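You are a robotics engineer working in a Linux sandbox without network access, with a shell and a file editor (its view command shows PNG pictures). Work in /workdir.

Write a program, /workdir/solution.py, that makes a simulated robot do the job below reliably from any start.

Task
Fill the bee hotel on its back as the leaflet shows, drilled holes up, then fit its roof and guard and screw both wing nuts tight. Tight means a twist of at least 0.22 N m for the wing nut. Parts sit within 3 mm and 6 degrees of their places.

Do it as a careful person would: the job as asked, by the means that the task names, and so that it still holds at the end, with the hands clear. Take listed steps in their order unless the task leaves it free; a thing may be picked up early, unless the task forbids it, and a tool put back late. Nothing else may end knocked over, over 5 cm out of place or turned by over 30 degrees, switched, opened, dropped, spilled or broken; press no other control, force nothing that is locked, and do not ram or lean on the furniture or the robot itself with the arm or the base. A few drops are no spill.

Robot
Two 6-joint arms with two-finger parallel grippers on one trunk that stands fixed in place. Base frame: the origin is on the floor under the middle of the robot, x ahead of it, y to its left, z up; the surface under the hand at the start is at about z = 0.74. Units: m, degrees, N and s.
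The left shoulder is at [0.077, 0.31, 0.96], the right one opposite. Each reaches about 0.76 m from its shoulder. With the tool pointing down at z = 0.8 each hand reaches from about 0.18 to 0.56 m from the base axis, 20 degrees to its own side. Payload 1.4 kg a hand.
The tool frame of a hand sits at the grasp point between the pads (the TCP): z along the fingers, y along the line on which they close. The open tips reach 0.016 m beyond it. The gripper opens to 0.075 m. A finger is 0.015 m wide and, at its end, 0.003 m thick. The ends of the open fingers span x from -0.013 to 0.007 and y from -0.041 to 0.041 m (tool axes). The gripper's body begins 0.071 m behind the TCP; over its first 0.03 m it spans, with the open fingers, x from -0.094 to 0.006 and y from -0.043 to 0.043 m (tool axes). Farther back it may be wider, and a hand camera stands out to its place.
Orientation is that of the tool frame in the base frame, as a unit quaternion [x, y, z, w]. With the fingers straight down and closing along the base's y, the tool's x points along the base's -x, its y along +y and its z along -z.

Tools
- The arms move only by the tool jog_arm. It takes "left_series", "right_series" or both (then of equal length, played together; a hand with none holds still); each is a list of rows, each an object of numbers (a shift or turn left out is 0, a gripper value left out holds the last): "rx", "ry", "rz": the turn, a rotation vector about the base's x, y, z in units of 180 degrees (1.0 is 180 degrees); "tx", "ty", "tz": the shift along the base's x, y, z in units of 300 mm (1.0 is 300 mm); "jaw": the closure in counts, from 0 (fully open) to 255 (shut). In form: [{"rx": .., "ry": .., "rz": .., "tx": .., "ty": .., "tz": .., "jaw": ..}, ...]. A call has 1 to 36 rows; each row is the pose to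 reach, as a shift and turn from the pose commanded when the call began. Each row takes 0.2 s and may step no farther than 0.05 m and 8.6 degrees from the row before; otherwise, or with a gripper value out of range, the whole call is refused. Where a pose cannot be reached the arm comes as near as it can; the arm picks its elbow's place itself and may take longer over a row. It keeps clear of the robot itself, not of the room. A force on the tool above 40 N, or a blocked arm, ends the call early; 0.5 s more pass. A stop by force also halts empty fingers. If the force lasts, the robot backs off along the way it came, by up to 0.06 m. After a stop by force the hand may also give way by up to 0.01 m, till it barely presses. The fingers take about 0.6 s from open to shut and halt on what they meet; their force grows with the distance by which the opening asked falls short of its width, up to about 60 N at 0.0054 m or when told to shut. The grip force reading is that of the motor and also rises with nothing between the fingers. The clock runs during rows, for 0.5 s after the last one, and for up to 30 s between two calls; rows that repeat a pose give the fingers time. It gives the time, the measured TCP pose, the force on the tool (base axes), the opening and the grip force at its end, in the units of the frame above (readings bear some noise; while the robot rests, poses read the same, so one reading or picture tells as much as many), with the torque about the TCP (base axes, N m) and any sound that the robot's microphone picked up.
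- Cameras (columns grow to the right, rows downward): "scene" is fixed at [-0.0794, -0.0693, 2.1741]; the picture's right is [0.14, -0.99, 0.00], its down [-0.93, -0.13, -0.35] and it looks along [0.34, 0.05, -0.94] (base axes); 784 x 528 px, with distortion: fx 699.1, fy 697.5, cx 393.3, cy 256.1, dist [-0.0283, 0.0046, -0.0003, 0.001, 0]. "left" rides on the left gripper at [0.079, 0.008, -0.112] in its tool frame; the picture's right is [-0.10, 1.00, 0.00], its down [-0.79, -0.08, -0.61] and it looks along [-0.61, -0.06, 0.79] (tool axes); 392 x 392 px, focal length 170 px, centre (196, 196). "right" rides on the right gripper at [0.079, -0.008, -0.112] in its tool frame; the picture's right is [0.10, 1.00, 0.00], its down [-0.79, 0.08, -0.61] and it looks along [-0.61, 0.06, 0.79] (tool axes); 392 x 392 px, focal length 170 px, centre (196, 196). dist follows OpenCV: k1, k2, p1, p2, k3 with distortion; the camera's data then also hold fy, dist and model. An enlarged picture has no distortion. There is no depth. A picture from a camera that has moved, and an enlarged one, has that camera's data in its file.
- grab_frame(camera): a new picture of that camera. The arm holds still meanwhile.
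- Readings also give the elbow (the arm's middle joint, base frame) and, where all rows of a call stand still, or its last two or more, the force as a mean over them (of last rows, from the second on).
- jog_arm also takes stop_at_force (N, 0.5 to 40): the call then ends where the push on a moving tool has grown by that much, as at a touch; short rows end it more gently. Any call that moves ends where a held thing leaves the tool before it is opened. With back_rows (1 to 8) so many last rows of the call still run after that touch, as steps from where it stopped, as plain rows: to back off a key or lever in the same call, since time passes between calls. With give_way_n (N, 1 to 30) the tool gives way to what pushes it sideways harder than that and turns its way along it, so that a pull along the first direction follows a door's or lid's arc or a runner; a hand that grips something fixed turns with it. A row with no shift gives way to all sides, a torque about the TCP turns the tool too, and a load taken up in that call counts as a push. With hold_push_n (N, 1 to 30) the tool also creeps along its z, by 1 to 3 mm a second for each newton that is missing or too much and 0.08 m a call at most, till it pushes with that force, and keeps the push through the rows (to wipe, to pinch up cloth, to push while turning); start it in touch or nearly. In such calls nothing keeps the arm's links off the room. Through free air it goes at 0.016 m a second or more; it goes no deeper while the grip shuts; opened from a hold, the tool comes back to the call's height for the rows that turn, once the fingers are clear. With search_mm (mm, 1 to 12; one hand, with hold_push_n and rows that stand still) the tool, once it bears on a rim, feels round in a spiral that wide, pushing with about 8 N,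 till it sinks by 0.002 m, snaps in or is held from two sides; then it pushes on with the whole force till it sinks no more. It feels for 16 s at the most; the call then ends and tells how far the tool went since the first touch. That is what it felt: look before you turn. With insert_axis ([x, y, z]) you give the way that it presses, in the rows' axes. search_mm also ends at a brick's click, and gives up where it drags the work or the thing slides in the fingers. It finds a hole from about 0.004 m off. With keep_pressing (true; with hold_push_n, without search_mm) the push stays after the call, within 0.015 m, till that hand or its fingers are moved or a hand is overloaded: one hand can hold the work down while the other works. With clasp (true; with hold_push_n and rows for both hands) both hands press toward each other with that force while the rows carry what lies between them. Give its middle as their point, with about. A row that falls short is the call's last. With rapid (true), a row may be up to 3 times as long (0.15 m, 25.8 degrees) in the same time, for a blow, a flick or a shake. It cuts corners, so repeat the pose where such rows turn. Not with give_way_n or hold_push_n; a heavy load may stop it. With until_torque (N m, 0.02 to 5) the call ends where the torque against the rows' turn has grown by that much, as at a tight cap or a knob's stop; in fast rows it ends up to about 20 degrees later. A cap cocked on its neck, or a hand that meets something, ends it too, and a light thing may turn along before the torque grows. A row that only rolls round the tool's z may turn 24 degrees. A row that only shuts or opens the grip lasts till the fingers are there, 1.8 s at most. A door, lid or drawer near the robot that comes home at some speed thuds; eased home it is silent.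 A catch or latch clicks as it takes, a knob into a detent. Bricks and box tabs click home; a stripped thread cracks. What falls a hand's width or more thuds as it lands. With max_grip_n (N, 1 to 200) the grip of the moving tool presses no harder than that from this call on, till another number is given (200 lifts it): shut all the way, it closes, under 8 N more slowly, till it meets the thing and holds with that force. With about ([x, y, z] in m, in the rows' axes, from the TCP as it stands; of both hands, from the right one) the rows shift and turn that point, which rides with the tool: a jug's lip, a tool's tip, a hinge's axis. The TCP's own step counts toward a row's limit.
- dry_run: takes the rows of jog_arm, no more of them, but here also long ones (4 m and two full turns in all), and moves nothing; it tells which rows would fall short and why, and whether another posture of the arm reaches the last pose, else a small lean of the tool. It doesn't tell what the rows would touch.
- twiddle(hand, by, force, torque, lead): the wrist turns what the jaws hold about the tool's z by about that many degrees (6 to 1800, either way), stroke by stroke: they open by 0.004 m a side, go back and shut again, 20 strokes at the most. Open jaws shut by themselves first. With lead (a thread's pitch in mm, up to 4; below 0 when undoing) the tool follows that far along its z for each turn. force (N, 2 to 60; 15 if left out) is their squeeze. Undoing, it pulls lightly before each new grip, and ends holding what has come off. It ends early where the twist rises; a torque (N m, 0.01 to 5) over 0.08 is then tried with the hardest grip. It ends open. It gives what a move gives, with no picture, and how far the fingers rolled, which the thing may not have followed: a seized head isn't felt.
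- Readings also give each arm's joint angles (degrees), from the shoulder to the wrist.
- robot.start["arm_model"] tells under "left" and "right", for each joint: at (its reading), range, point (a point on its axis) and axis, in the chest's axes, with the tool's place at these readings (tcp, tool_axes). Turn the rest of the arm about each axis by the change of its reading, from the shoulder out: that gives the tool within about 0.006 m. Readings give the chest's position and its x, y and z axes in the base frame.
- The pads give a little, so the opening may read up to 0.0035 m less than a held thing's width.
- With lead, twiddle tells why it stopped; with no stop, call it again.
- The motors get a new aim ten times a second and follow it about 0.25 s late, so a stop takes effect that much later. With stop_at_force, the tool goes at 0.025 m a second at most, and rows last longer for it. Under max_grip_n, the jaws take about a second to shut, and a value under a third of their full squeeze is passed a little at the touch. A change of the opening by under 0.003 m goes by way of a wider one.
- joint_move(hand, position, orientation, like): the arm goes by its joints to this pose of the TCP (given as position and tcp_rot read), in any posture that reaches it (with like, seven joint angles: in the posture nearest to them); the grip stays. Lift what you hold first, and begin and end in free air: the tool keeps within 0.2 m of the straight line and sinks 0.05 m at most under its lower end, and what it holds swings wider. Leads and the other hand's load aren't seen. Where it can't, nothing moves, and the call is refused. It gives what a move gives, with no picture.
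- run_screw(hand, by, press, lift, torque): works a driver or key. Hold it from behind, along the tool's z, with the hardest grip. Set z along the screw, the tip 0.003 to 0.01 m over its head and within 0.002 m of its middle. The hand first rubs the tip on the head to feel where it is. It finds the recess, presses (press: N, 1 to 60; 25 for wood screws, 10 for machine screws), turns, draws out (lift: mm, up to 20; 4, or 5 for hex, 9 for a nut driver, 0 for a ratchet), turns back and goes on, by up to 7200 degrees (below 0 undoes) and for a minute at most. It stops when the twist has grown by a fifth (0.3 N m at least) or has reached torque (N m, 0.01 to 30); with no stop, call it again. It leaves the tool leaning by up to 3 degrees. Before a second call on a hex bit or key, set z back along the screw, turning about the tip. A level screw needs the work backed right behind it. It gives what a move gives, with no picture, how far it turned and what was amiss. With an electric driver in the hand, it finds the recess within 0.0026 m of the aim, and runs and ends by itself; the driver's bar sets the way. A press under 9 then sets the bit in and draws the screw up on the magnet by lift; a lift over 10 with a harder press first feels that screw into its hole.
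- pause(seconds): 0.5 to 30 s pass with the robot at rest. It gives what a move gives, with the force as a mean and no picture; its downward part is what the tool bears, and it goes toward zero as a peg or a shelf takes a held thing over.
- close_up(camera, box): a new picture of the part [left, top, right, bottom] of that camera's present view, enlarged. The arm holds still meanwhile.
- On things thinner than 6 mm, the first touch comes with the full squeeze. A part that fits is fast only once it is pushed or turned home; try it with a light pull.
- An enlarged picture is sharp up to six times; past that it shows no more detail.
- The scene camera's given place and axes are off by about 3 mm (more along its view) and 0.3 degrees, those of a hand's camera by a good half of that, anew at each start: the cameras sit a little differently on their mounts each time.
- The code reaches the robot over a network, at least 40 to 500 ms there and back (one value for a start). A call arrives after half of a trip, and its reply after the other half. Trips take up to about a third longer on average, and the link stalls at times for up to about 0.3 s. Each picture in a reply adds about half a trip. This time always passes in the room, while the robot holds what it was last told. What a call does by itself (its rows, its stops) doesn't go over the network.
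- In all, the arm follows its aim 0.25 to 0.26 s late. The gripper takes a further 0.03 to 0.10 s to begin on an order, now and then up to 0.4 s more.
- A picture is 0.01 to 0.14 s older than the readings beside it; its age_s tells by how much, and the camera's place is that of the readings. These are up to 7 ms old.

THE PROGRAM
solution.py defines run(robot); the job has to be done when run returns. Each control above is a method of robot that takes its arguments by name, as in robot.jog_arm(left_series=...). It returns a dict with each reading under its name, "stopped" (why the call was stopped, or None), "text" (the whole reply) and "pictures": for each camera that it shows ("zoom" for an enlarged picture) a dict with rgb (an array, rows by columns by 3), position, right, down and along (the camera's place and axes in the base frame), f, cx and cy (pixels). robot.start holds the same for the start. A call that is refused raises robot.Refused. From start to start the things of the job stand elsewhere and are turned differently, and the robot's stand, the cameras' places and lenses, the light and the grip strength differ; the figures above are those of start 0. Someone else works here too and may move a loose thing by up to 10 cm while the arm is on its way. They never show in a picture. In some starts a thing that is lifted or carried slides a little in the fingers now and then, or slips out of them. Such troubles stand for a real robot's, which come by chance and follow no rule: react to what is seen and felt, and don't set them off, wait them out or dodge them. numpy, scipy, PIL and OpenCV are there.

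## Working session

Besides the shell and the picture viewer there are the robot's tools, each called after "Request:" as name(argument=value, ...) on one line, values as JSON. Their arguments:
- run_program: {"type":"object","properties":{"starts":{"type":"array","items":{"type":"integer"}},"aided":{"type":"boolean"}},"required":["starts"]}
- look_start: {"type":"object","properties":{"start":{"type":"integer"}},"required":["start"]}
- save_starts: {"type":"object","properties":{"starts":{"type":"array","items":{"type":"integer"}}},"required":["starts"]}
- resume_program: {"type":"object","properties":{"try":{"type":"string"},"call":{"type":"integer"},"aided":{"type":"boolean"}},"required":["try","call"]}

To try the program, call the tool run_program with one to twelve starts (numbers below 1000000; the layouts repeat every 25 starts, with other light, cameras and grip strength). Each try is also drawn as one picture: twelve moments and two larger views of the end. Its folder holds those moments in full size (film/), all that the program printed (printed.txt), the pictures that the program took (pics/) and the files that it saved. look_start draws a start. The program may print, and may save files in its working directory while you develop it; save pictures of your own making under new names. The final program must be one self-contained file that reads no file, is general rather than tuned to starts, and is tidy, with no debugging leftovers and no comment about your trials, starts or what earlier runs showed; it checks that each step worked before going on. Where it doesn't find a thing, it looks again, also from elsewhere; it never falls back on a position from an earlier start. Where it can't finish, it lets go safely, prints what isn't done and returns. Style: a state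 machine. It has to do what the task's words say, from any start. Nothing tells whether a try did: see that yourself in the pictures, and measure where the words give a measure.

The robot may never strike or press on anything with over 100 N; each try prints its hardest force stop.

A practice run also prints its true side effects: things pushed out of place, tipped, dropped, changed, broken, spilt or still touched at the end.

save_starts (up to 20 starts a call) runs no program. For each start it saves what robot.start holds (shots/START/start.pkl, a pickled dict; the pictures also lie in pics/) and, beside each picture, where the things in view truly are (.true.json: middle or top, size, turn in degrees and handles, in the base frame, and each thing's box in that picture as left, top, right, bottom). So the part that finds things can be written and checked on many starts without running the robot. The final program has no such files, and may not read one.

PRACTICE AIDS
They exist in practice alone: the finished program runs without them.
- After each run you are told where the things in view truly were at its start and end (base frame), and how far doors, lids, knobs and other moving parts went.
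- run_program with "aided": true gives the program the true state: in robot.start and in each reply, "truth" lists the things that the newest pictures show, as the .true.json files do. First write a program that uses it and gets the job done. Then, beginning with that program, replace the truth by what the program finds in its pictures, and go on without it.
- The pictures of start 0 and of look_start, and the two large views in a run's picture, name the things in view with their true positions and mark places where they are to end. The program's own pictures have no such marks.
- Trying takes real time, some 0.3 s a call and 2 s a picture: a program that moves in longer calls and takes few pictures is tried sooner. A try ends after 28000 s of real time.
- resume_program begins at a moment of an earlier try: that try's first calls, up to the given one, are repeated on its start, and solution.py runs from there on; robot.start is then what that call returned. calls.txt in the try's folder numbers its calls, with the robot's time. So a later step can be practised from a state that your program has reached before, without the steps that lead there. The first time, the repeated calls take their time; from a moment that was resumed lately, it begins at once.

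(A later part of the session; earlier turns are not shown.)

View /workdir/v/a.png

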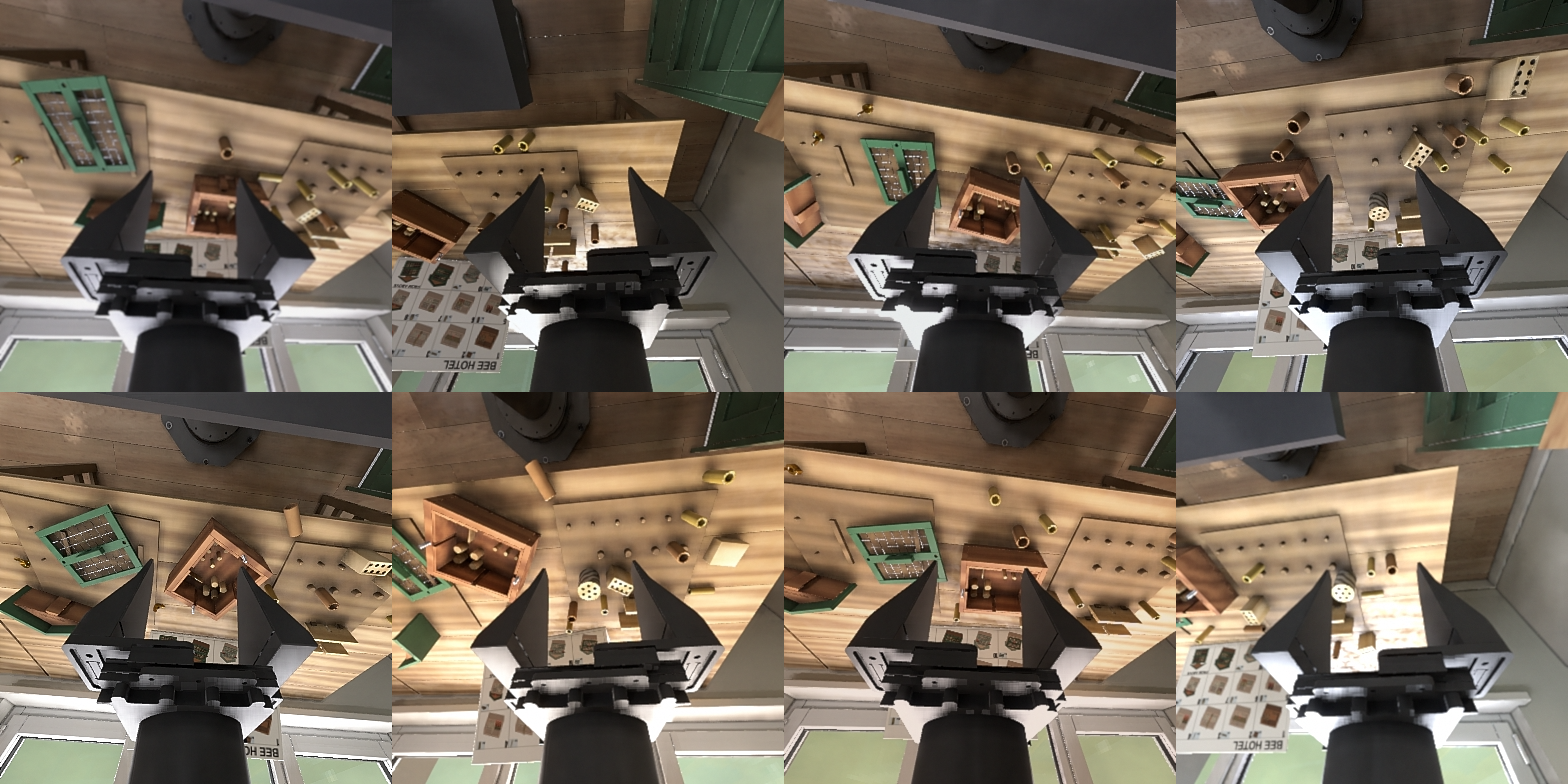

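```bash
cd /workdir; cat > t1.py <<'EOF'
import pickle,numpy as np
from scipy.spatial.transform import Rotation as R
np.set_printoptions(precision=4,suppress=True,linewidth=200)
for h in ('left','right'):
 acc=[]
 for i in range(12):
  s=pickle.load(open('shots/%d/start.pkl'%i,'rb'))
  m=s['arm_model'][h]
  idx=[0,1,3,4,5,6]
  q=np.array(m['at'])[idx]; P=np.array(m['point'])[idx]; A=np.array(m['axis'])[idx]; A/=np.linalg.norm(A,axis=1)[:,None]
  q0=np.array([0,0,90,90,90,0.])
  tcp=np.array(m['tcp']); Rt=np.array(m['tool_axes']).T
  for j in range(6):
    Rj=R.from_rotvec(A[j]*np.radians(q0[j]-q[j])).as_matrix()
    for k in range(j+1,6): P[k]=P[j]+Rj@(P[k]-P[j]); A[k]=Rj@A[k]
    tcp=P[j]+Rj@(tcp-P[j]); Rt=Rj@Rt
  acc.append(np.vstack([P,A,tcp,Rt]))
 acc=np.array(acc); print(h); print(np.c_[acc.mean(0),acc.std(0)])
EOF
python3 t1.py
```

```text
left
[[ 0.06    0.3    -0.0409  0.      0.      0.    ]
 [ 0.08    0.3    -0.      0.      0.      0.    ]
 [ 0.08    0.3     0.264   0.      0.      0.    ]
 [ 0.325   0.3     0.324   0.      0.      0.    ]
 [ 0.3645  0.3     0.25    0.      0.      0.    ]
 [ 0.325   0.3     0.2147  0.      0.      0.    ]
 [ 0.      0.     -1.      0.      0.      0.    ]
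 [-0.      1.      0.      0.0001  0.      0.    ]
 [-0.      1.      0.      0.0001  0.      0.    ]
 [-0.      1.     -0.      0.0001  0.      0.    ]
 [ 1.      0.     -0.      0.      0.0001  0.0001]
 [ 0.     -0.      1.      0.0001  0.0001  0.    ]
 [ 0.281   0.3     0.0837  0.      0.      0.    ]
 [-1.     -0.     -0.      0.      0.0001  0.0001]
 [-0.      1.      0.      0.0001  0.      0.0001]
 [ 0.      0.     -1.      0.0001  0.0001  0.    ]]
right
[[ 0.06   -0.3    -0.0409  0.      0.      0.    ]
 [ 0.08   -0.3    -0.      0.      0.      0.    ]
 [ 0.08   -0.3     0.264   0.      0.      0.    ]
 [ 0.325  -0.3     0.324   0.      0.      0.    ]
 [ 0.3645 -0.3     0.25    0.      0.      0.    ]
 [ 0.325  -0.3     0.2147  0.      0.      0.    ]
 [ 0.      0.      1.      0.      0.      0.    ]
 [ 0.      1.      0.      0.      0.      0.    ]
 [ 0.      1.     -0.      0.      0.      0.    ]
 [ 0.      1.     -0.      0.      0.      0.    ]
 [-1.     -0.      0.      0.      0.      0.0001]
 [ 0.     -0.     -1.      0.0001  0.      0.    ]
 [ 0.281  -0.3     0.0837  0.      0.      0.    ]
 [-1.      0.      0.      0.      0.0001  0.0001]
 [ 0.      1.     -0.      0.0001  0.      0.    ]
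 [-0.     -0.     -1.      0.0001  0.      0.    ]]
```

```bash
mkdir -p /workdir/src /workdir/exp; cd /workdir; cat > src/geom.py <<'EOF'
import math
import numpy as np
import cv2

X, Y, Z = np.eye(3)


def vec(*a):
    return np.array(a, float)


def unit(v):
    v = np.asarray(v, float)
    return v / max(np.linalg.norm(v), 1e-12)


def norm(v):
    return float(np.linalg.norm(v))


def cross(a, b):
    return np.array([a[1] * b[2] - a[2] * b[1], a[2] * b[0] - a[0] * b[2], a[0] * b[1] - a[1] * b[0]])


def wrap(angle, period=360.0):
    return (angle + period / 2) % period - period / 2


def rot(v):
    """Rotation matrix of a rotation vector in radians."""
    return cv2.Rodrigues(np.array(v, float))[0]


def turn(axis, degrees):
    return rot(unit(axis) * math.radians(degrees))


def rotvec(R):
    s = vec(R[2, 1] - R[1, 2], R[0, 2] - R[2, 0], R[1, 0] - R[0, 1]) / 2
    n, c = norm(s), (np.trace(R) - 1) / 2
    if c < -0.99:
        return cv2.Rodrigues(np.ascontiguousarray(R))[0].ravel()
    return s * (math.atan2(n, c) / n) if n > 1e-12 else s


def angle_between(a, b):
    return math.degrees(math.atan2(norm(cross(a, b)), float(np.dot(a, b))))


def heading(v):
    return math.degrees(math.atan2(v[1], v[0]))


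def pose(R=None, p=None):
    T = np.eye(4)
    if R is not None:
        T[:3, :3] = R
    if p is not None:
        T[:3, 3] = p
    return T


def inv(T):
    return pose(T[:3, :3].T, -T[:3, :3].T @ T[:3, 3])


def apply(T, points):
    return np.asarray(points, float) @ T[:3, :3].T + T[:3, 3]


def shifted(T, d):
    return pose(T[:3, :3], T[:3, 3] + d)


def turned(T, R, about):
    return pose(R @ T[:3, :3], about + R @ (T[:3, 3] - about))


def nudged(T, d):
    """T shifted by d[:3] and turned about its own origin by d[3:], both in the outer frame."""
    return pose(rot(d[3:]) @ T[:3, :3], T[:3, 3] + d[:3])


def difference(A, B):
    """The nudge that takes B to A."""
    return np.concatenate([A[:3, 3] - B[:3, 3], rotvec(A[:3, :3] @ B[:3, :3].T)])


def between(A, B, s):
    return nudged(A, difference(B, A) * s)


def orthonormal(M):
    U, _, Vt = np.linalg.svd(M)
    return U @ Vt


def quat_matrix(q):
    x, y, z, w = unit(q)
    return np.array([[1 - 2 * (y * y + z * z), 2 * (x * y - z * w), 2 * (x * z + y * w)],
                     [2 * (x * y + z * w), 1 - 2 * (x * x + z * z), 2 * (y * z - x * w)],
                     [2 * (x * z - y * w), 2 * (y * z + x * w), 1 - 2 * (x * x + y * y)]])


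def matrix_quat(R):
    v = rotvec(R)
    a = norm(v)
    return np.append(unit(v) * math.sin(a / 2), math.cos(a / 2))


DOWN = np.diag([-1.0, 1.0, -1.0])


def tool_axes(azimuth, lean, roll=0.0):
    """Fingers lean by `lean` from straight down toward `azimuth`; `roll` turns the hand about them."""
    return turn(Z, azimuth) @ turn(Y, -lean) @ turn(Z, roll) @ DOWN
EOF
cat > src/kin.py <<'EOF'
from geom import *

ARM_BASE = {"left": vec(0.06, 0.3, 0.96), "right": vec(0.06, -0.3, 0.96)}
MIRROR = {"left": -1.0, "right": 1.0}
JOINT_LOW = vec(-148, -88, 2, -88, 2, -118)
JOINT_HIGH = vec(173, 118, 175, 88, 178, 118)
JOINT_HOME = vec(0, 0, 90, 90, 90, 0)
JOINT_POINTS = np.array([[0, 0, 0], [0.02, 0, 0], [0.02, 0, 0.264], [0.265, 0, 0.324], [0.265, 0, 0.25],
                         [0.265, 0, 0.2147]])
TCP_HOME = vec(0.221, 0, 0.0837)
UPPER_ARM, FOREARM, FOREARM_BEND = 0.264, math.hypot(0.245, 0.06), math.degrees(math.atan2(0.06, 0.245))


def chain(side, q):
    """Tool pose, joint points and joint axes at the joint angles q (degrees)."""
    m = MIRROR[side]
    axes = np.array([[0, 0, m], [0, 1, 0], [0, 1, 0], [0, 1, 0], [-m, 0, 0], [0, 0, -m]], float)
    R, t = np.eye(3), ARM_BASE[side].copy()
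    P, A = np.zeros((6, 3)), np.zeros((6, 3))
    for j in range(6):
        P[j], A[j] = R @ JOINT_POINTS[j] + t, R @ axes[j]
        R = R @ rot(axes[j] * math.radians(q[j] - JOINT_HOME[j]))
        t = P[j] - R @ JOINT_POINTS[j]
    return pose(R @ DOWN, R @ TCP_HOME + t), P, A


def forward(side, q):
    return chain(side, q)[0]


def jacobian(side, q):
    """Tool shift (m) and turn (rad) per radian of each joint."""
    T, P, A = chain(side, q)
    return np.vstack([np.cross(A, T[:3, 3] - P).T, A.T])


def inverse(side, T):
    """Joint angles for a tool pose with the elbow up, or None when it is too far."""
    m = MIRROR[side]
    x, z = T[:3, 0], T[:3, 2]
    w = T[:3, 3] - 0.044 * x - 0.1663 * z - ARM_BASE[side]
    a = math.atan2(w[1], w[0])
    ca, sa = math.cos(a), math.sin(a)
    z_out, z_side = z[0] * ca + z[1] * sa, z[1] * ca - z[0] * sa
    lean = math.atan2(z_out, -z[2])
    r = math.hypot(w[0], w[1]) - 0.074 * math.sin(lean) - 0.02
    h = w[2] + 0.074 * math.cos(lean)
    c = (r * r + h * h - UPPER_ARM ** 2 - FOREARM ** 2) / (2 * UPPER_ARM * FOREARM)
    if abs(c) >= 1:
        return None
    bend = math.acos(c)
    q2 = math.degrees(math.atan2(r, h) - math.atan2(FOREARM * math.sin(bend), UPPER_ARM + FOREARM * c))
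    q3 = math.degrees(bend) + FOREARM_BEND
    ahead = vec(ca * math.cos(lean), sa * math.cos(lean), math.sin(lean))
    q6 = math.degrees(math.atan2(float(cross(-ahead, x) @ z), float(-ahead @ x)))
    return vec(m * math.degrees(a), q2, q3, 270 - math.degrees(lean) - 90 - q2 - q3,
               90 - m * math.degrees(math.asin(np.clip(z_side, -1, 1))), m * q6)


def joint_margin(q):
    """Degrees left to the nearest joint limit or to the stretched elbow."""
    if q is None:
        return -90.0
    return float(min(np.min(q - JOINT_LOW), np.min(JOINT_HIGH - q), (q[2] - FOREARM_BEND - 8) / 2))
EOF
cat > t1.py <<'EOF'
import sys; sys.path.insert(0,'src')
from kin import *
import pickle
np.set_printoptions(precision=4,suppress=True,linewidth=200)
for i in range(4):
  s=pickle.load(open('shots/%d/start.pkl'%i,'rb'))
  for h in ('left','right'):
    q=np.array(s['arm_model'][h]['at'])[[0,1,3,4,5,6]]
    T=forward(h,q); Tr=pose(quat_matrix(s[h+'_tcp_rot']),s[h+'_position'])
    print(difference(T,Tr), inverse(h,T)-q)
rng=np.random.default_rng(0)
for k in range(5):
  for h in ('left','right'):
    q=vec(rng.uniform(-60,60),rng.uniform(0,70),rng.uniform(30,120),rng.uniform(0,80),rng.uniform(40,140),rng.uniform(-110,110))
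    print(inverse(h,forward(h,q))-q)
for z in (0.76,0.8,0.85,0.9,0.95):
  out=[]
  for lean in (-30,-15,0,10,20,30,40,50,60,70):
    rs=[r for r in np.arange(0.05,0.8,0.005) if joint_margin(inverse('left',pose(tool_axes(0,lean),vec(0.06+r,0.3,z))))>3]
    out.append('%d:%.2f-%.3f'%(lean,min(rs),max(rs)) if rs else '-')
  print(z,*out)
EOF
python3 t1.py
```

```text
[ 0.0002 -0.0002 -0.0001 -0.001  -0.0001 -0.0008] [ 0. -0.  0. -0.  0.  0.]
[ 0.0001 -0.0002 -0.0001  0.0006 -0.0005 -0.0017] [ 0.  0.  0. -0.  0.  0.]
[ 0.0003 -0.0001  0.0001  0.0015 -0.0004 -0.0003] [-0.  0. -0.  0.  0. -0.]
[-0.     -0.0002 -0.0001  0.0014  0.0005 -0.0014] [ 0. -0.  0. -0.  0.  0.]
[-0.     -0.0002 -0.0001  0.0005  0.0003 -0.001 ] [-0.  0. -0.  0.  0. -0.]
[-0.     -0.      0.0002  0.0002  0.0002 -0.0002] [ 0. -0.  0. -0.  0.  0.]
[ 0.0001 -0.     -0.     -0.0005  0.0008 -0.0006] [ 0. -0.  0. -0.  0.  0.]
[-0.0003 -0.0001 -0.      0.0006  0.0016 -0.0017] [ 0. -0.  0. -0.  0.  0.]
[ 0.  0. -0.  0.  0.  0.]
[-0. -0.  0.  0.  0.  0.]
[-0. -0.  0. -0. -0. -0.]
[ 0. -0.  0. -0.  0. -0.]
[ 0. -0.  0.  0.  0.  0.]
[ 0.  0. -0.  0.  0. -0.]
[-0.  0.  0. -0.  0. -0.]
[ 0.  0.  0. -0.  0. -0.]
[-0.  0. -0.  0.  0.  0.]
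[ 0. -0.  0. -0.  0.  0.]
0.76 -30:0.05-0.345 -15:0.05-0.425 0:0.07-0.485 10:0.11-0.525 20:0.15-0.570 30:0.20-0.610 40:0.24-0.650 50:0.27-0.685 60:0.32-0.715 70:0.42-0.735
0.8 -30:0.05-0.330 -15:0.05-0.410 0:0.05-0.480 10:0.07-0.520 20:0.12-0.565 30:0.17-0.605 40:0.22-0.650 50:0.27-0.685 60:0.30-0.715 70:0.38-0.740
0.85 -30:0.05-0.300 -15:0.05-0.390 0:0.05-0.470 10:0.05-0.510 20:0.05-0.555 30:0.07-0.600 40:0.12-0.640 50:0.24-0.680 60:0.29-0.715 70:0.33-0.740
0.9 -30:0.05-0.245 -15:0.05-0.350 0:0.05-0.445 10:0.05-0.495 20:0.05-0.540 30:0.05-0.585 40:0.09-0.625 50:0.14-0.670 60:0.18-0.705 70:0.31-0.735
0.95 - -15:0.06-0.280 0:0.05-0.405 10:0.05-0.470 20:0.05-0.515 30:0.05-0.560 40:0.07-0.610 50:0.11-0.655 60:0.16-0.695 70:0.20-0.730
```

```bash
cd /workdir; cat > src/cam.py <<'EOF'
from geom import *


class View:
    """A picture with its camera: T has the columns right, down, along and the position."""

    def __init__(self, data):
        self.rgb = np.asarray(data["rgb"])
        self.T = pose(orthonormal(np.array([data["right"], data["down"], data["along"]], float).T), data["position"])
        self.fx, self.fy = float(data["f"]), float(data.get("fy", data["f"]))
        self.cx, self.cy = float(data["cx"]) - 0.5, float(data["cy"]) - 0.5
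        self.dist = np.array(data["dist"], float) if data.get("dist") is not None else None
        self.height, self.width = self.rgb.shape[:2]

    @property
    def eye(self):
        return self.T[:3, 3]

    def pixels(self, local):
        depth = np.maximum(local[..., 2], 1e-4)
        x, y = local[..., 0] / depth, local[..., 1] / depth
        if self.dist is not None:
            k1, k2, p1, p2, k3 = self.dist
            r2 = np.minimum(x * x + y * y, 4.0)
            s = 1 + r2 * (k1 + r2 * (k2 + r2 * k3))
            x, y = x * s + 2 * p1 * x * y + p2 * (r2 + 2 * x * x), y * s + p1 * (r2 + 2 * y * y) + 2 * p2 * x * y
        return np.stack([self.fx * x + self.cx, self.fy * y + self.cy], -1)

    def project(self, points):
        return self.pixels((np.asarray(points, float) - self.eye) @ self.T[:3, :3])

    def rays(self, uv):
        uv = np.asarray(uv, float)
        d = np.stack([(uv[..., 0] - self.cx) / self.fx, (uv[..., 1] - self.cy) / self.fy, np.ones(uv.shape[:-1])], -1)
        if self.dist is not None:
            for _ in range(4):
                d[..., :2] += (uv - self.pixels(d)) / (self.fx, self.fy)
        return d @ self.T[:3, :3].T

    def on_level(self, uv, z):
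        d = self.rays(uv)
        return self.eye + d * ((z - self.eye[2]) / d[..., 2])[..., None]
EOF
cat > exp/drv.py <<'EOF'
import sys; sys.path.insert(0,'/workdir/src')
from kin import *
from cam import *
import pickle, time
class D:
    def __init__(s, robot):
        s.robot=robot; s.log=[]; s.r=robot.start; s.cmd={h:s.T(h) for h in ('left','right')}
        s.log.append(dict(kind='start',r=robot.start))
    def T(s,h): return pose(quat_matrix(s.r[h+'_tcp_rot']),s.r[h+'_position'])
    def q(s,h): return np.array(s.r[h+'_joint angles'])[[0,1,3,4,5,6]]
    def rows(s,h,Ts,jaw=None):
        rows=[]
        for T in Ts:
            d=difference(T,s.cmd[h]); row=dict(tx=d[0]/.3,ty=d[1]/.3,tz=d[2]/.3,rx=d[3]/math.pi,ry=d[4]/math.pi,rz=d[5]/math.pi)
            if jaw is not None: row['jaw']=jaw
            rows.append({k:float(v) for k,v in row.items()})
        return rows
    def play(s,h,Ts,jaw=None,tag='',**kw):
        r=s.robot.jog_arm(**{h+'_series':s.rows(h,Ts,jaw)},**kw); s.r=r; s.cmd[h]=Ts[-1].copy()
        if r['stopped']: print('stopped',r['stopped']); s.cmd[h]=s.T(h)
        s.log.append(dict(kind='move',h=h,cmd=Ts[-1].copy(),r=r,tag=tag)); return r
    def go(s,h,T,step=0.045,astep=8,hold=0,**kw):
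        A=s.cmd[h]; d=difference(T,A); n=int(max(1,math.ceil(norm(d[:3])/step),math.ceil(math.degrees(norm(d[3:]))/astep)))
        Ts=[between(A,T,(i+1)/n) for i in range(n)]+[T]*hold
        while Ts: r=s.play(h,Ts[:36],**kw); Ts=Ts[36:]
        return r
    def grab(s,c,tag=''):
        p=s.robot.grab_frame(camera=c); s.log.append(dict(kind='pic',cam=c,pic=p['pictures'][c],r=s.r,tag=tag,truth=p.get('truth'))); return View(p['pictures'][c])
    def zoom(s,c,box,tag=''):
        p=s.robot.close_up(camera=c,box=[float(b) for b in box]); s.log.append(dict(kind='zoom',cam=c,pic=p['pictures']['zoom'],r=s.r,tag=tag,box=box,truth=p.get('truth'))); return View(p['pictures']['zoom'])
    def zoom_at(s,c,v,p,size,tag=''):
        uv=v.project(p); half=v.fx*size/2/((p-v.eye)@v.T[:3,2]); half=min(half,v.height/2-1)
        u=np.clip(uv[0],half,v.width-half); w=np.clip(uv[1],half,v.height-half)
        return s.zoom(c,[u-half,w-half,u+half,w+half],tag)
    def save(s): pickle.dump(s.log,open('log.pkl','wb'))
def at(h,p,lean,roll=0,daz=0):
    return pose(tool_axes(heading(np.array(p)-ARM_BASE[h])+daz,lean,roll),p)
EOF
cat > solution.py <<'EOF'
import sys; sys.path.insert(0,'/workdir/exp')
from drv import *
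def run(robot):
    d=D(robot)
    truth=robot.start['truth']; c=np.array(truth[0]['centre'])
    d.go('right',at('right',vec(0.15,-0.6,1.0),0)); d.go('left',at('left',vec(0.15,0.6,1.0),0))
    v=d.grab('scene')
    d.zoom_at('scene',v,c,0.24,'case')
    rng=np.random.default_rng(1)
    for h in ('right','left'):
        k=0
        while k<22:
            p=c+vec(rng.uniform(-.1,.1),rng.uniform(-.1,.1),rng.uniform(0.085,0.17))
            T=at(h,p,rng.uniform(-10,30),rng.uniform(-90,90)*(k%2),rng.uniform(-40,40))
            if joint_margin(inverse(h,T))<4: continue
            cam=apply(T,vec(.079,0,-.113)); al=T[:3,:3]@vec(-.61,0,.79)
            if cam[2]<0.92 or angle_between(al,c-cam)>28: continue
            k+=1
            d.go(h,T,hold=1)
            v=d.grab(h,'case'); d.zoom_at(h,v,c,0.25,'case')
        d.go(h,shifted(d.cmd[h],vec(0,0,0.04)))
        d.go(h,at(h,vec(0.15,-0.6*MIRROR[h],1.0),0))
    # small steps
    h='left'
    T0=at(h,vec(0.45,0.02,0.92),20)
    d.go(h,T0,hold=1,tag='s0')
    for ax in (X,Y,Z):
        for s in list(range(1,7))+list(range(5,-7,-1))+list(range(-5,1)):
            d.play(h,[shifted(T0,ax*s*0.001)],tag='step')
    d.save()
EOF
```

```text
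(no output)
```

Request:
run_program(starts=[7], aided=true)

```text
start 7: the program ran to its end; ended at 211 s after 213 calls; force stops 0; side effects: none; picture: runs/004_start7/film.png
truly, at the start (base frame, m): hotel case middle [0.367, -0.019, 0.787], turned -91.0 degrees; long divider middle [0.555, 0.29, 0.777], turned -90.0 degrees; short divider middle [0.5, 0.29, 0.777], turned -90.0 degrees; bamboo cane middle [0.352, 0.181, 0.777], turned 74.0 degrees; bamboo cane middle [0.451, 0.29, 0.777], turned 155.0 degrees; bamboo cane middle [0.468, 0.429, 0.748], turned -179.0 degrees; bamboo cane middle [0.582, 0.203, 0.777], turned 94.0 degrees; bamboo cane middle [0.372, 0.439, 0.769], turned -159.0 degrees; bamboo cane middle [0.553, -0.107, 0.769], turned -127.0 degrees; nesting tube middle [0.371, 0.482, 0.769], turned -19.0 degrees; nesting tube middle [0.25, 0.018, 0.769], turned 111.0 degrees; nesting tube middle [0.566, 0.041, 0.751], turned -5.0 degrees; nesting tube middle [0.679, 0.282, 0.769], turned -114.0 degrees; drilled block middle [0.649, 0.389, 0.769], turned -161.0 degrees; drilled block middle [0.463, 0.122, 0.777], turned 85.0 degrees; birch log middle [0.411, 0.372, 0.777], turned -158.0 degrees
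truly, at the end (base frame, m): hotel case middle [0.367, -0.019, 0.787], turned -91.0 degrees; long divider middle [0.555, 0.29, 0.777], turned -90.0 degrees; short divider middle [0.5, 0.29, 0.777], turned -90.0 degrees; bamboo cane middle [0.352, 0.181, 0.777], turned 74.0 degrees; bamboo cane middle [0.451, 0.29, 0.777], turned 155.0 degrees; bamboo cane middle [0.468, 0.429, 0.748], turned -179.0 degrees; bamboo cane middle [0.372, 0.439, 0.769], turned -159.0 degrees; bamboo cane middle [0.553, -0.107, 0.769], turned -127.0 degrees; nesting tube middle [0.371, 0.482, 0.769], turned -19.0 degrees; nesting tube middle [0.25, 0.018, 0.769], turned 111.0 degrees; nesting tube middle [0.566, 0.041, 0.751], turned -5.0 degrees; nesting tube middle [0.679, 0.282, 0.769], turned -114.0 degrees; drilled block middle [0.649, 0.389, 0.769], turned -161.0 degrees; drilled block middle [0.463, 0.122, 0.777], turned 85.0 degrees; birch log middle [0.411, 0.372, 0.777], turned -158.0 degrees; gable roof middle [0.575, -0.441, 0.791], turned 179.0 degrees
```

```bash
cd /workdir; cat > exp/ana.py <<'EOF'
import sys; sys.path.insert(0,'/workdir/src'); sys.path.insert(0,'/workdir/exp')
from drv import *
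import glob
from PIL import Image
np.set_printoptions(precision=4,suppress=True,linewidth=200)
def load(n):
    return pickle.load(open(glob.glob('/workdir/runs/%03d_*/log.pkl'%n)[0],'rb'))
def sheet(ims,cols,path='/workdir/v/a.png',scale=1,labels=None):
    ims=[cv2.resize(np.ascontiguousarray(i),None,fx=scale,fy=scale,interpolation=cv2.INTER_CUBIC if scale>1 else cv2.INTER_AREA) if scale!=1 else np.array(i) for i in ims]
    h=max(i.shape[0] for i in ims); w=max(i.shape[1] for i in ims); rows=(len(ims)+cols-1)//cols
    W=np.zeros((rows*h,cols*w,3),np.uint8)
    for k,i in enumerate(ims):
        if i.ndim==2: i=np.repeat(i[...,None],3,2)
        i=np.ascontiguousarray(i)
        cv2.putText(i,str(labels[k] if labels else k),(3,14),0,0.5,(0,255,255),1)
        W[(k//cols)*h:(k//cols)*h+i.shape[0],(k%cols)*w:(k%cols)*w+i.shape[1]]=i
    Image.fromarray(W).save(path)
def rT(r,h): return pose(quat_matrix(r[h+'_tcp_rot']),r[h+'_position'])
def rq(r,h): return np.array(r[h+'_joint angles'])[[0,1,3,4,5,6]]
EOF
cat > t1.py <<'EOF'
from exp.ana import *
L=load(4)
zs=[e for e in L if e['kind']=='zoom']
sheet([e['pic']['rgb'] for e in zs[1:13]],4)
Image.fromarray(zs[0]['pic']['rgb']).save('v/b.png')
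for e in [e for e in L if e['kind']=='move' and e['tag'] in ('s0','step')][:50]:
    h=e['h']; d=difference(rT(e['r'],h),e['cmd'])
    print(e['cmd'][:3,3], np.round(d[:3]*1000,1), np.round(rq(e['r'],h)-inverse(h,e['cmd']),2))
EOF
python3 t1.py
```

```text
[0.45 0.02 0.92] [30.8 43.3 -2.7] [ -8.88  -6.85  13.68 -14.23  -8.4   -3.1 ]
[0.451 0.02  0.92 ] [31.2 43.2 -2.1] [ -8.9   -6.78  13.36 -13.98  -8.38  -3.13]
[0.452 0.02  0.92 ] [31.3 42.8 -2.5] [ -8.83  -6.71  13.44 -14.03  -8.35  -3.07]
[0.453 0.02  0.92 ] [30.9 42.6 -2. ] [ -8.76  -6.74  13.32 -13.88  -8.33  -3.  ]
[0.454 0.02  0.92 ] [31.1 42.3 -1.4] [ -8.79  -6.77  13.2  -13.84  -8.3   -2.93]
[0.455 0.02  0.92 ] [31.8 42.9 -2.1] [ -8.82  -6.6   13.29 -13.89  -8.38  -2.96]
[0.456 0.02  0.92 ] [31.7 41.1 -2.1] [ -8.65  -6.53  13.08 -13.85  -8.25  -3.  ]
[0.455 0.02  0.92 ] [32.9 41.8 -2.3] [ -8.82  -6.3   12.69 -13.69  -8.28  -3.06]
[0.454 0.02  0.92 ] [32.4 42.5 -4.2] [ -8.79  -6.07  12.7  -13.54  -8.3   -3.13]
[0.453 0.02  0.92 ] [31.9 42.7 -5.3] [ -8.86  -5.94  12.62 -13.38  -8.33  -3.2 ]
[0.452 0.02  0.92 ] [31.5 42.  -6.2] [ -8.73  -5.71  12.54 -13.33  -8.35  -3.27]
[0.451 0.02  0.92 ] [31.6 42.1 -6.7] [ -8.8   -5.58  12.36 -13.18  -8.38  -3.33]
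[0.45 0.02 0.92] [31.5 43.1 -7.1] [ -8.98  -5.75  12.58 -13.33  -8.4   -3.4 ]
[0.449 0.02  0.92 ] [32.5 43.1 -7.2] [ -9.05  -5.53  12.21 -13.18  -8.42  -3.47]
[0.448 0.02  0.92 ] [31.8 43.5 -6. ] [ -9.02  -5.71  12.24 -13.03  -8.45  -3.54]
[0.447 0.02  0.92 ] [32.2 43.6 -5.8] [ -9.09  -5.68  12.17 -12.99  -8.47  -3.6 ]
[0.446 0.02  0.92 ] [31.8 44.3 -5.8] [ -9.17  -5.76  12.31 -13.04  -8.5   -3.67]
[0.445 0.02  0.92 ] [32.8 44.3 -5.9] [ -9.24  -5.55  11.95 -12.9   -8.52  -3.74]
[0.444 0.02  0.92 ] [32.7 44.3 -5.8] [ -9.21  -5.53  11.89 -12.76  -8.55  -3.81]
[0.445 0.02  0.92 ] [32.  44.  -5.8] [ -9.14  -5.75  12.25 -13.1   -8.52  -3.74]
[0.446 0.02  0.92 ] [31.2 44.2 -5.8] [ -9.07  -5.96  12.61 -13.24  -8.5   -3.67]
[0.447 0.02  0.92 ] [30.2 44.2 -5.8] [ -8.99  -6.18  12.97 -13.39  -8.47  -3.6 ]
[0.448 0.02  0.92 ] [31.3 43.4 -2.6] [ -9.02  -6.31  12.64 -13.33  -8.45  -3.54]
[0.449 0.02  0.92 ] [32.8 44.  -2. ] [ -9.15  -6.43  12.61 -13.38  -8.52  -3.47]
[0.45 0.02 0.92] [31.4 43.  -2.3] [ -8.88  -6.45  12.88 -13.53  -8.4   -3.4 ]
[0.45  0.021 0.92 ] [31.9 42.2 -1.8] [ -8.88  -6.39  12.51 -13.42  -8.37  -3.31]
[0.45  0.022 0.92 ] [32.2 41.9 -1.5] [ -8.88  -6.23  12.25 -13.32  -8.43  -3.31]
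[0.45  0.023 0.92 ] [32.4 41.5 -1.7] [ -8.87  -6.07  11.99 -13.21  -8.4   -3.22]
[0.45  0.024 0.92 ] [32.6 41.1 -1.9] [ -8.77  -5.92  11.82 -13.11  -8.36  -3.22]
[0.45  0.025 0.92 ] [32.4 41.  -2.4] [ -8.77  -5.76  11.66 -13.01  -8.33  -3.23]
[0.45  0.026 0.92 ] [32.4 40.5 -2.8] [ -8.77  -5.6   11.51 -12.91  -8.29  -3.13]
[0.45  0.025 0.92 ] [31.7 41.4 -3.6] [ -8.77  -5.66  11.76 -13.01  -8.33  -3.23]
[0.45  0.024 0.92 ] [31.6 42.2 -3.2] [ -8.87  -5.92  12.12 -13.11  -8.36  -3.32]
[0.45  0.023 0.92 ] [31.5 43.  -3.5] [ -8.97  -6.07  12.39 -13.21  -8.4   -3.42]
[0.45  0.022 0.92 ] [31.5 43.6 -3.7] [ -8.98  -6.23  12.65 -13.32  -8.43  -3.51]
[0.45  0.021 0.92 ] [31.1 44.  -3.5] [ -8.98  -6.39  12.91 -13.42  -8.47  -3.61]
[0.45 0.02 0.92] [31.4 45.  -3.4] [ -9.08  -6.45  13.08 -13.53  -8.5   -3.7 ]
[0.45  0.019 0.92 ] [32.2 44.4 -2.7] [ -9.08  -6.42  12.95 -13.54  -8.53  -3.69]
[0.45  0.018 0.92 ] [31.9 44.1 -2.1] [ -9.08  -6.68  13.22 -13.74  -8.57  -3.69]
[0.45  0.017 0.92 ] [32.1 43.7 -2. ] [ -8.98  -6.64  13.2  -13.75  -8.6   -3.58]
[0.45  0.016 0.92 ] [32.1 42.8 -1. ] [ -8.98  -6.81  13.27 -13.77  -8.64  -3.57]
[0.45  0.015 0.92 ] [32.2 43.8 -1.3] [ -9.07  -6.87  13.45 -13.88  -8.67  -3.67]
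[0.45  0.014 0.92 ] [32.6 43.7 -1.5] [ -9.07  -6.74  13.33 -13.89  -8.7   -3.66]
[0.45  0.015 0.92 ] [32.6 42.8 -1.6] [ -8.97  -6.57  13.05 -13.78  -8.67  -3.57]
[0.45  0.016 0.92 ] [32.6 42.1 -1.7] [ -8.88  -6.51  12.87 -13.67  -8.64  -3.57]
[0.45  0.017 0.92 ] [32.1 41.6 -2.4] [ -8.78  -6.34  12.7  -13.55  -8.6   -3.38]
[0.45  0.018 0.92 ] [33.3 42.1 -2.8] [ -8.98  -6.08  12.52 -13.44  -8.57  -3.39]
[0.45  0.019 0.92 ] [31.9 41.7 -4.1] [ -8.88  -6.02  12.55 -13.44  -8.53  -3.29]
[0.45 0.02 0.92] [31.7 40.5 -4.3] [ -8.68  -5.85  12.28 -13.33  -8.5   -3.2 ]
[0.45  0.02  0.921] [32.  41.  -5.2] [ -8.78  -5.85  12.5  -13.45  -8.5   -3.2 ]
```

View /workdir/v/a.png

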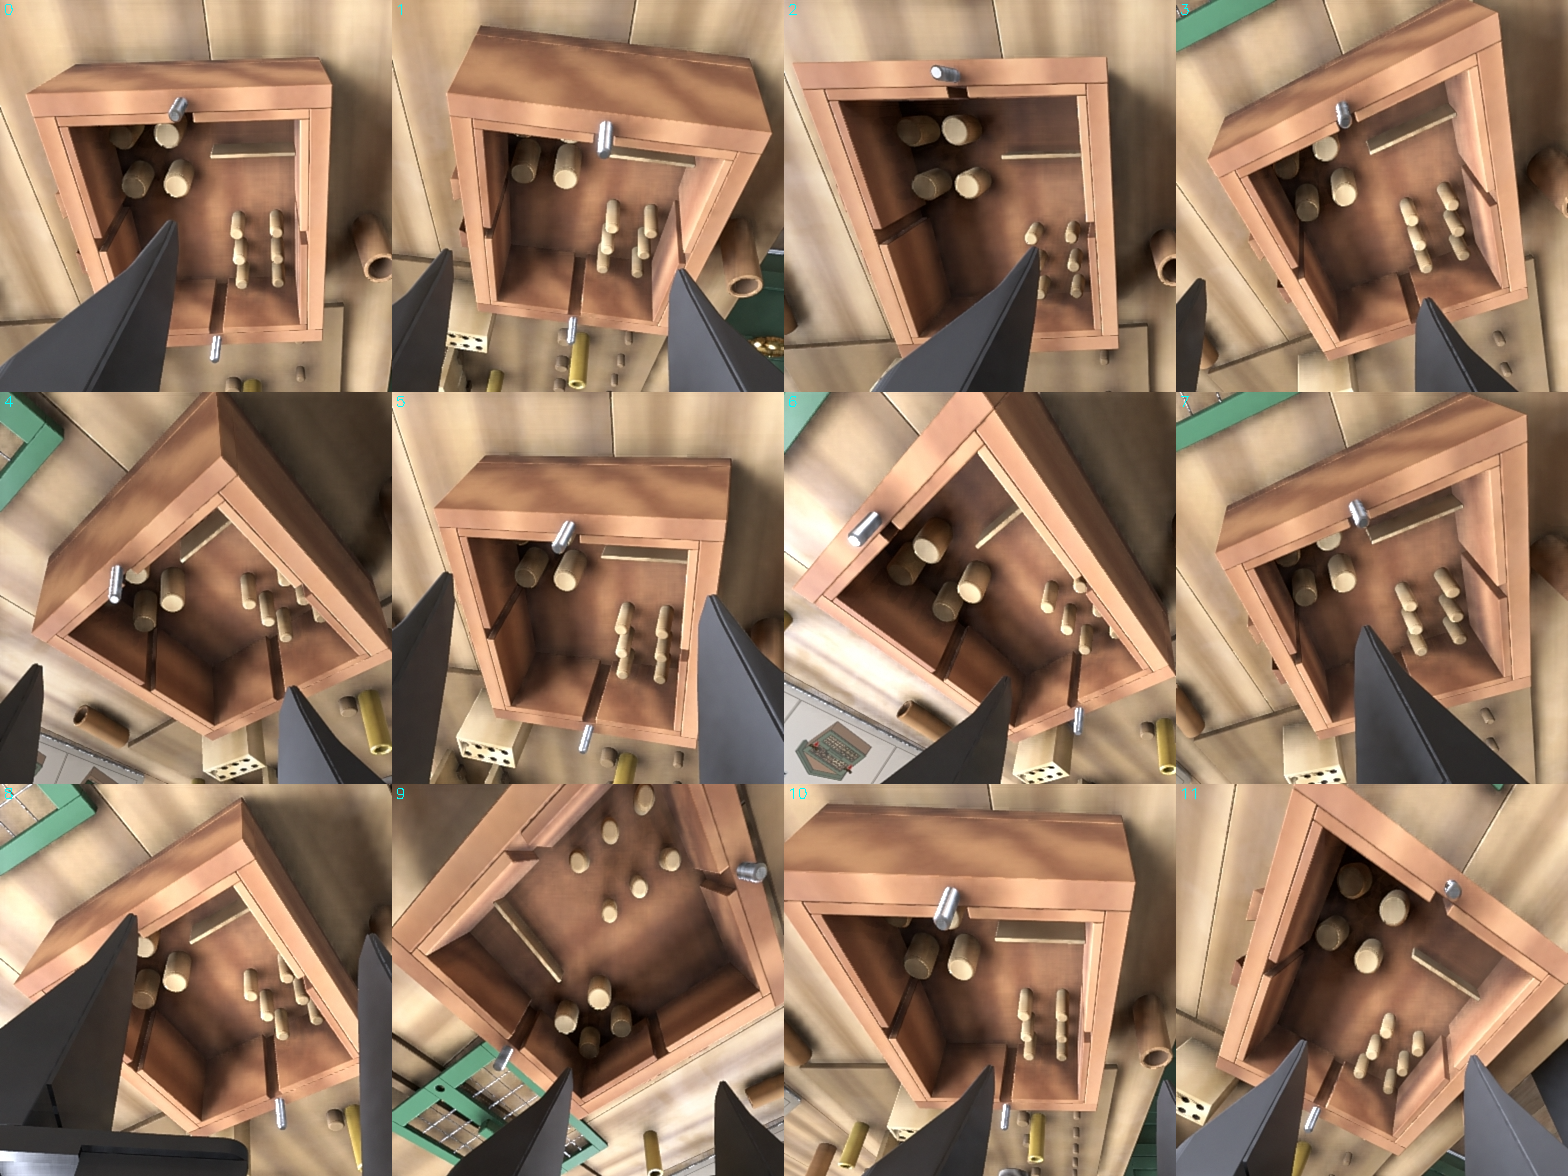

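View /workdir/v/b.png

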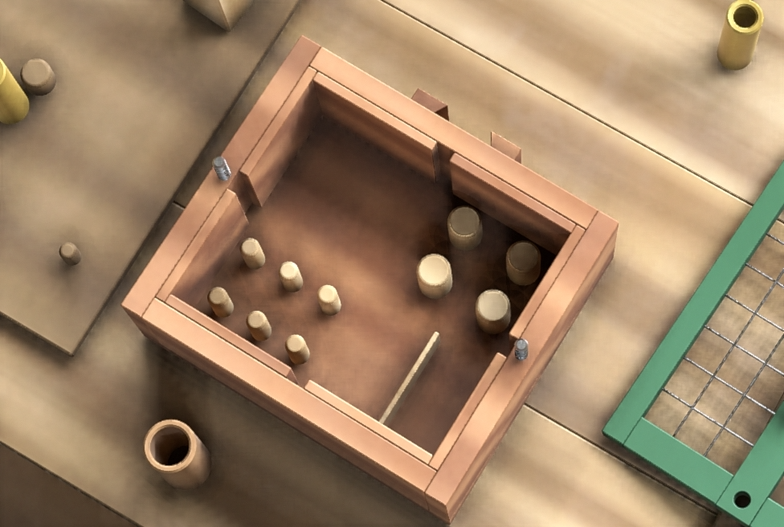

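```bash
cd /workdir; cat > t1.py <<'EOF'
from exp.ana import *
L=load(4)
std=set(L[0]['r'].keys())
for e in [e for e in L if e['kind']=='move' and e['tag']==''] :
    h=e['h']; d=difference(rT(e['r'],h),e['cmd'])
    ex={k:v for k,v in e['r'].items() if k not in std and 'allow' not in k}
    print(h[0],e['r']['clock'], np.round(d[:3]*1000,1), np.round(rq(e['r'],h)-inverse(h,e['cmd']),2), e['r'][h+'_ft_force'],str(ex)[:200])
EOF
python3 t1.py
```

```text
r 3.1 [-1.1 -0.4  0. ] [ 0.   -0.41  0.51 -0.6   0.2  -0.4 ] [-1.7, 4.0, -2.4] {}
l 5.8 [-0.4  0.3 -0.2] [ 0.   -0.41  0.51 -0.5   0.   -0.3 ] [-0.3, -3.5, -1.9] {}
r 11.5 [ 0.4 -2.   0.2] [-0.38 -0.55  0.64 -0.49 -0.01  0.18] [-2.7, -2.6, -1.7] {}
r 13.6 [-1.5  0.4 -1.1] [ 0.37 -0.1   0.31 -0.14  0.45  0.46] [1.1, 0.5, 0.8] {}
r 16.0 [-0.7  0.4  0.5] [ 0.01 -0.77  0.83 -0.73 -0.34 -0.22] [0.0, -0.8, -1.0] {}
r 18.3 [ 0.9 -1.1 -2.1] [-0.13  0.71 -0.52  0.42  0.23 -0.13] [0.4, 0.0, 0.3] {}
r 20.7 [-0.4  0.4 -0.6] [ 0.06  0.09 -0.03  0.08 -0.12  0.15] [0.5, 0.7, 0.3] {}
r 23.4 [-0.3  0.6  1.4] [ 0.01 -0.46  0.21 -0.28 -0.2   0.36] [-0.4, -1.1, 0.5] {}
r 26.0 [ 0.4 -1.7  0.2] [-0.12 -0.36  0.42 -0.13  0.25 -0.08] [-0.8, -2.0, -0.9] {}
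r 28.4 [0.  2.3 0.2] [ 0.19 -0.66  0.93 -1.18 -0.25  0.12] [-1.4, -0.7, 0.1] {}
r 30.6 [-0.7 -2.6 -0.9] [-0.1  -0.1   0.47 -0.02  0.25  0.  ] [1.2, 1.1, -0.4] {}
r 34.5 [-1.3  1.4  1.4] [ 0.11 -0.3   0.21 -0.08 -0.28 -0.08] [-0.5, 0.4, 0.1] {}
r 39.3 [ 0.9 -0.4 -2.5] [-0.03  0.4  -0.03 -0.22  0.18  0.28] [0.3, -0.8, 0.8] {}
r 41.8 [ 0.1 -0.7  0.3] [-0.22 -0.48  0.58 -0.51 -0.4   0.26] [-0.7, -1.0, 0.0] {}
r 45.0 [ 1.9  0.9 -1.9] [ 0.01  0.03  0.33 -0.8   0.34 -0.19] [0.0, 1.1, -0.2] {}
r 47.6 [-0.1 -0.2 -1. ] [ 0.29  0.23 -0.07  0.11  0.7   0.17] [-0.2, 1.0, 0.2] {}
r 49.7 [-0.3 -2.5  1.1] [-0.36 -0.5   0.41 -0.   -0.37 -0.14] [-0.8, -2.0, -0.3] {}
r 52.7 [ 1.2  0.8 -1.5] [-0.02  0.03  0.33 -0.8   0.1   0.17] [1.0, 0.8, -0.7] {}
r 55.5 [-2.1 -1.4  0.6] [-0.02 -0.56  0.6  -0.07 -0.15 -0.1 ] [-0.7, -1.6, 0.2] {}
r 57.5 [-2.5  0.9 -4.2] [ 0.37  0.26  0.57 -0.39 -0.09  0.23] [-0.3, -0.4, -1.1] {}
r 59.8 [ 2.2 -0.1  0.8] [-0.01 -0.42  0.43 -0.68  0.37 -0.09] [-1.0, -1.6, 0.2] {}
r 62.6 [ 0.  -0.2 -1.8] [-0.06  0.37 -0.14  0.08  0.01  0.09] [0.4, 0.6, 0.8] {}
r 65.2 [ 0.5 -0.8  1.4] [-0.06 -0.33  0.17  0.01  0.19  0.34] [-0.2, -1.5, -0.1] {}
r 69.5 [-1.2  0.5  0.6] [ 0.25 -0.35  0.44 -0.43  0.22  0.32] [-3.3, -1.9, -0.9] {}
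r 71.1 [ 0.2 -2.  -4.8] [-0.15  0.37  0.44 -0.34  0.12  0.12] [-2.2, -1.4, -1.5] {}
r 72.6 [203.9 508.9 -74.3] [ 107.1   -13.91   35.31  -33.6   -16.7  -117.4 ] [-0.6, -0.4, -1.7] {'right hand out of reach, approached as far as the arm can': 'row 4 (row 4: joint 6 at its end (1 is at the shoulder); short by 0.027 m and 7.0 degrees)'}
l 76.9 [-1.7  1.6  0.9] [ 0.02 -0.74  0.93 -0.35  0.36  0.59] [-1.2, 0.4, 0.1] {}
l 78.9 [33.7 47.8 -7.1] [-7.97 -4.49  8.43 -5.96 -1.25 -7.36] [1.0, 5.9, -0.7] {'left hand out of reach, approached as far as the arm can': 'row 3 (row 3: the arm would meet the other arm; short by 0.04 m and 4.0 degrees)'}
l 81.5 [26.7 27.8 -3.6] [-4.69 -5.35  8.88 -8.1   0.43 -6.56] [-1.7, 0.4, -0.8] {}
l 84.2 [27.  27.9 -4.8] [-7.83 -0.96  3.07 -3.8  -5.6  -7.79] [-0.1, 0.7, 0.6] {}
l 86.3 [ 26.9  65.1 -11.7] [ -8.67  -7.01  12.8   -6.74  -1.68 -10.92] [-3.3, 11.3, -0.7] {'left hand out of reach, approached as far as the arm can': 'row 3 (row 3: the arm would meet the other arm; short by 0.009 m and 3.0 degrees)'}
l 88.9 [ 27.1  38.4 -10. ] [ -9.19  -1.41   5.2   -4.45  -8.98 -10.83] [0.5, -0.5, 0.6] {}
l 91.0 [27.1 37.  -6.1] [ -8.36  -3.59   6.74  -5.88  -6.79 -11.6 ] [-0.8, 1.3, 0.4] {}
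l 93.4 [29.7 37.8 -8.4] [-11.58  -1.48   3.82  -2.82  -9.21 -13.82] [1.5, -0.6, 0.6] {}
l 96.4 [28.1 35.3 -5.3] [ -6.86  -4.56   7.98  -8.5   -3.55 -10.49] [-1.9, 0.6, -0.6] {}
l 99.2 [31.2 37.4 -8.3] [-7.38 -2.92  6.36 -6.79 -2.36 -8.61] [0.8, -1.4, 0.5] {}
l 101.7 [44.6 54.5  6.5] [-11.73 -11.48  16.08 -12.85  -5.49  -3.91] [2.3, 4.9, 1.2] {'left hand out of reach, approached as far as the arm can': 'row 6 (row 6: the arm would meet the other arm; short by 0.007 m and 9.0 degrees)'}
l 103.9 [31.5 42.3 -3.3] [ -9.77  -6.11  11.22 -11.55  -6.44  -4.1 ] [1.0, -1.4, 0.0] {}
l 106.5 [33.  43.7 -4.4] [-13.37  -2.93   5.49  -4.61 -11.04  -7.76] [1.0, -0.5, -0.6] {}
l 110.2 [31.1 40.9 -2.8] [ -7.3   -6.41  10.17 -12.21   0.32  -2.65] [-2.0, 0.8, -0.3] {}
l 114.0 [31.3 40.7 -2.7] [-10.03   0.19   0.68  -1.9  -10.52  -5.37] [-5.5, 2.2, -2.1] {}
l 117.2 [32.1 42.1 -5.2] [ -8.22  -9.6   15.38 -14.87  -1.68  -4.12] [0.5, -0.8, 0.3] {}
l 118.9 [31.6 42.3 -0. ] [ -7.67 -10.74  16.93 -16.34  -1.57  -4.27] [-0.5, 0.1, 0.4] {}
l 123.1 [31.7 41.  -2.5] [-10.12   5.89 -10.36   7.69  -9.3   -6.09] [-0.8, 0.8, -0.8] {}
l 125.8 [31.5 41.8 -3.2] [-12.36  -0.9    3.57  -4.01 -12.56  -6.3 ] [0.9, -0.7, 0.4] {}
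l 128.6 [32.2 42.  -2.8] [ -8.82 -10.06  16.13 -15.35  -3.94  -4.46] [-1.0, 1.3, -1.2] {}
l 130.6 [31.5 39.9 -3.8] [-10.    -8.44  13.08 -15.02  -5.96  -6.24] [0.9, -1.2, 1.0] {}
l 134.3 [32.6 42.4 -2.4] [-11.03  -0.78   1.49   0.05  -8.01  -6.57] [-1.6, 1.9, -0.5] {}
l 135.8 [31.9 43.1 -8. ] [-11.03  -0.15   1.92  -0.11  -8.01  -6.57] [-0.9, 1.1, -1.1] {}
l 141.0 [33.  42.5 -1.7] [ 0.3   3.89 -5.69 -6.4  -4.8   4.4 ] [-0.6, -3.5, -2.4] {}
```

```bash
cd /workdir; cat > t1.py <<'EOF'
from exp.ana import *
L=load(4)
zs=[e for e in L if e['kind']=='zoom']
v=View(zs[0]['pic'])
C=pose(turn(Z,-91),vec(0.367,-0.019,0.74))
def ortho(v,C,z,half=0.1,res=0.00025):
    g=np.arange(-half,half,res); xx,yy=np.meshgrid(g,-g)
    uv=v.project(apply(C,np.stack([xx,yy,np.full_like(xx,z)],-1))).astype(np.float32)
    im=cv2.remap(v.rgb,uv[...,0],uv[...,1],cv2.INTER_CUBIC)
    return im
im=ortho(v,C,0.07)
for k in range(0,800,40):
    im[k,::4]=(0,255,255); im[::4,k]=(0,255,255)
Image.fromarray(im).save('v/a.png')
print(zs[0]['truth'])
EOF
python3 t1.py
```

```text
[{'name': 'hotel case', 'centre': [0.367, -0.019, 0.787], 'size': [0.17, 0.157, 0.094], 'yaw': -91.0, 'tilt': 0, 'foot_top_z': [0.74, 0.834]}, {'name': 'long divider', 'centre': [0.555, 0.29, 0.777], 'size': [0.147, 0.008, 0.058], 'yaw': -90.0, 'tilt': 0, 'foot_top_z': [0.748, 0.806]}, {'name': 'short divider', 'centre': [0.5, 0.29, 0.777], 'size': [0.125, 0.008, 0.058], 'yaw': -90.0, 'tilt': 0, 'foot_top_z': [0.748, 0.806]}, {'name': 'bamboo cane', 'centre': [0.352, 0.181, 0.777], 'size': [0.018, 0.018, 0.058], 'yaw': 74.0, 'tilt': 0, 'foot_top_z': [0.748, 0.806]}, {'name': 'bamboo cane', 'centre': [0.451, 0.29, 0.777], 'size': [0.018, 0.018, 0.058], 'yaw': 155.0, 'tilt': 0, 'foot_top_z': [0.748, 0.806]}, {'name': 'bamboo cane',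 'centre': [0.468, 0.429, 0.748], 'size': [0.018, 0.018, 0.058], 'yaw': -179.0, 'tilt': 90, 'foot_top_z': [0.737, 0.76]}, {'name': 'bamboo cane', 'centre': [0.582, 0.203, 0.777], 'size': [0.018, 0.018, 0.058], 'yaw': 94.0, 'tilt': 0, 'foot_top_z': [0.748, 0.806]}, {'name': 'bamboo cane', 'centre': [0.372, 0.439, 0.769], 'size': [0.018, 0.018, 0.058], 'yaw': -159.0, 'tilt': 0, 'foot_top_z': [0.74, 0.798]}, {'name': 'bamboo cane', 'centre': [0.553, -0.107, 0.769], 'size': [0.018, 0.018, 0.058], 'yaw': -127.0, 'tilt': 0, 'foot_top_z': [0.74, 0.798]}, {'name': 'nesting tube', 'centre': [0.371, 0.482, 0.769], 'size': [0.024, 0.024, 0.058], 'yaw': -19.0, 'tilt': 0, 'foot_top_z': [0.74, 0.798]}, {'name': 'nesting tube', 'centre': [0.25, 0.018, 0.769], 'size': [0.024, 0.024, 0.058], 'yaw': 111.0, 'tilt': 0, 'foot_top_z': [0.74, 0.798]}, {'name': 'nesting tube', 'centre': [0.566, 0.041, 0.751], 'size': [0.024, 0.024, 0.058], 'yaw': -5.0, 'tilt': 90, 'foot_top_z': [0.735, 0.766]}, {'name': 'nesting tube', 'centre': [0.679, 0.282, 0.769], 'size': [0.024, 0.024, 0.058], 'yaw': -114.0, 'tilt': 0, 'foot_top_z': [0.74, 0.798]}, {'name': 'drilled block', 'centre': [0.649, 0.389, 0.769], 'size': [0.029, 0.051, 0.058], 'yaw': -161.0, 'tilt': 0, 'foot_top_z': [0.74, 0.798]}, {'name': 'drilled block', 'centre': [0.463, 0.122, 0.777], 'size': [0.029, 0.051, 0.058], 'yaw': 85.0, 'tilt': 0, 'foot_top_z': [0.748, 0.806]}, {'name': 'birch log', 'centre': [0.411, 0.372, 0.777], 'size': [0.05, 0.05, 0.058], 'yaw': -158.0, 'tilt': 0, 'foot_top_z': [0.748, 0.806]}]
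```

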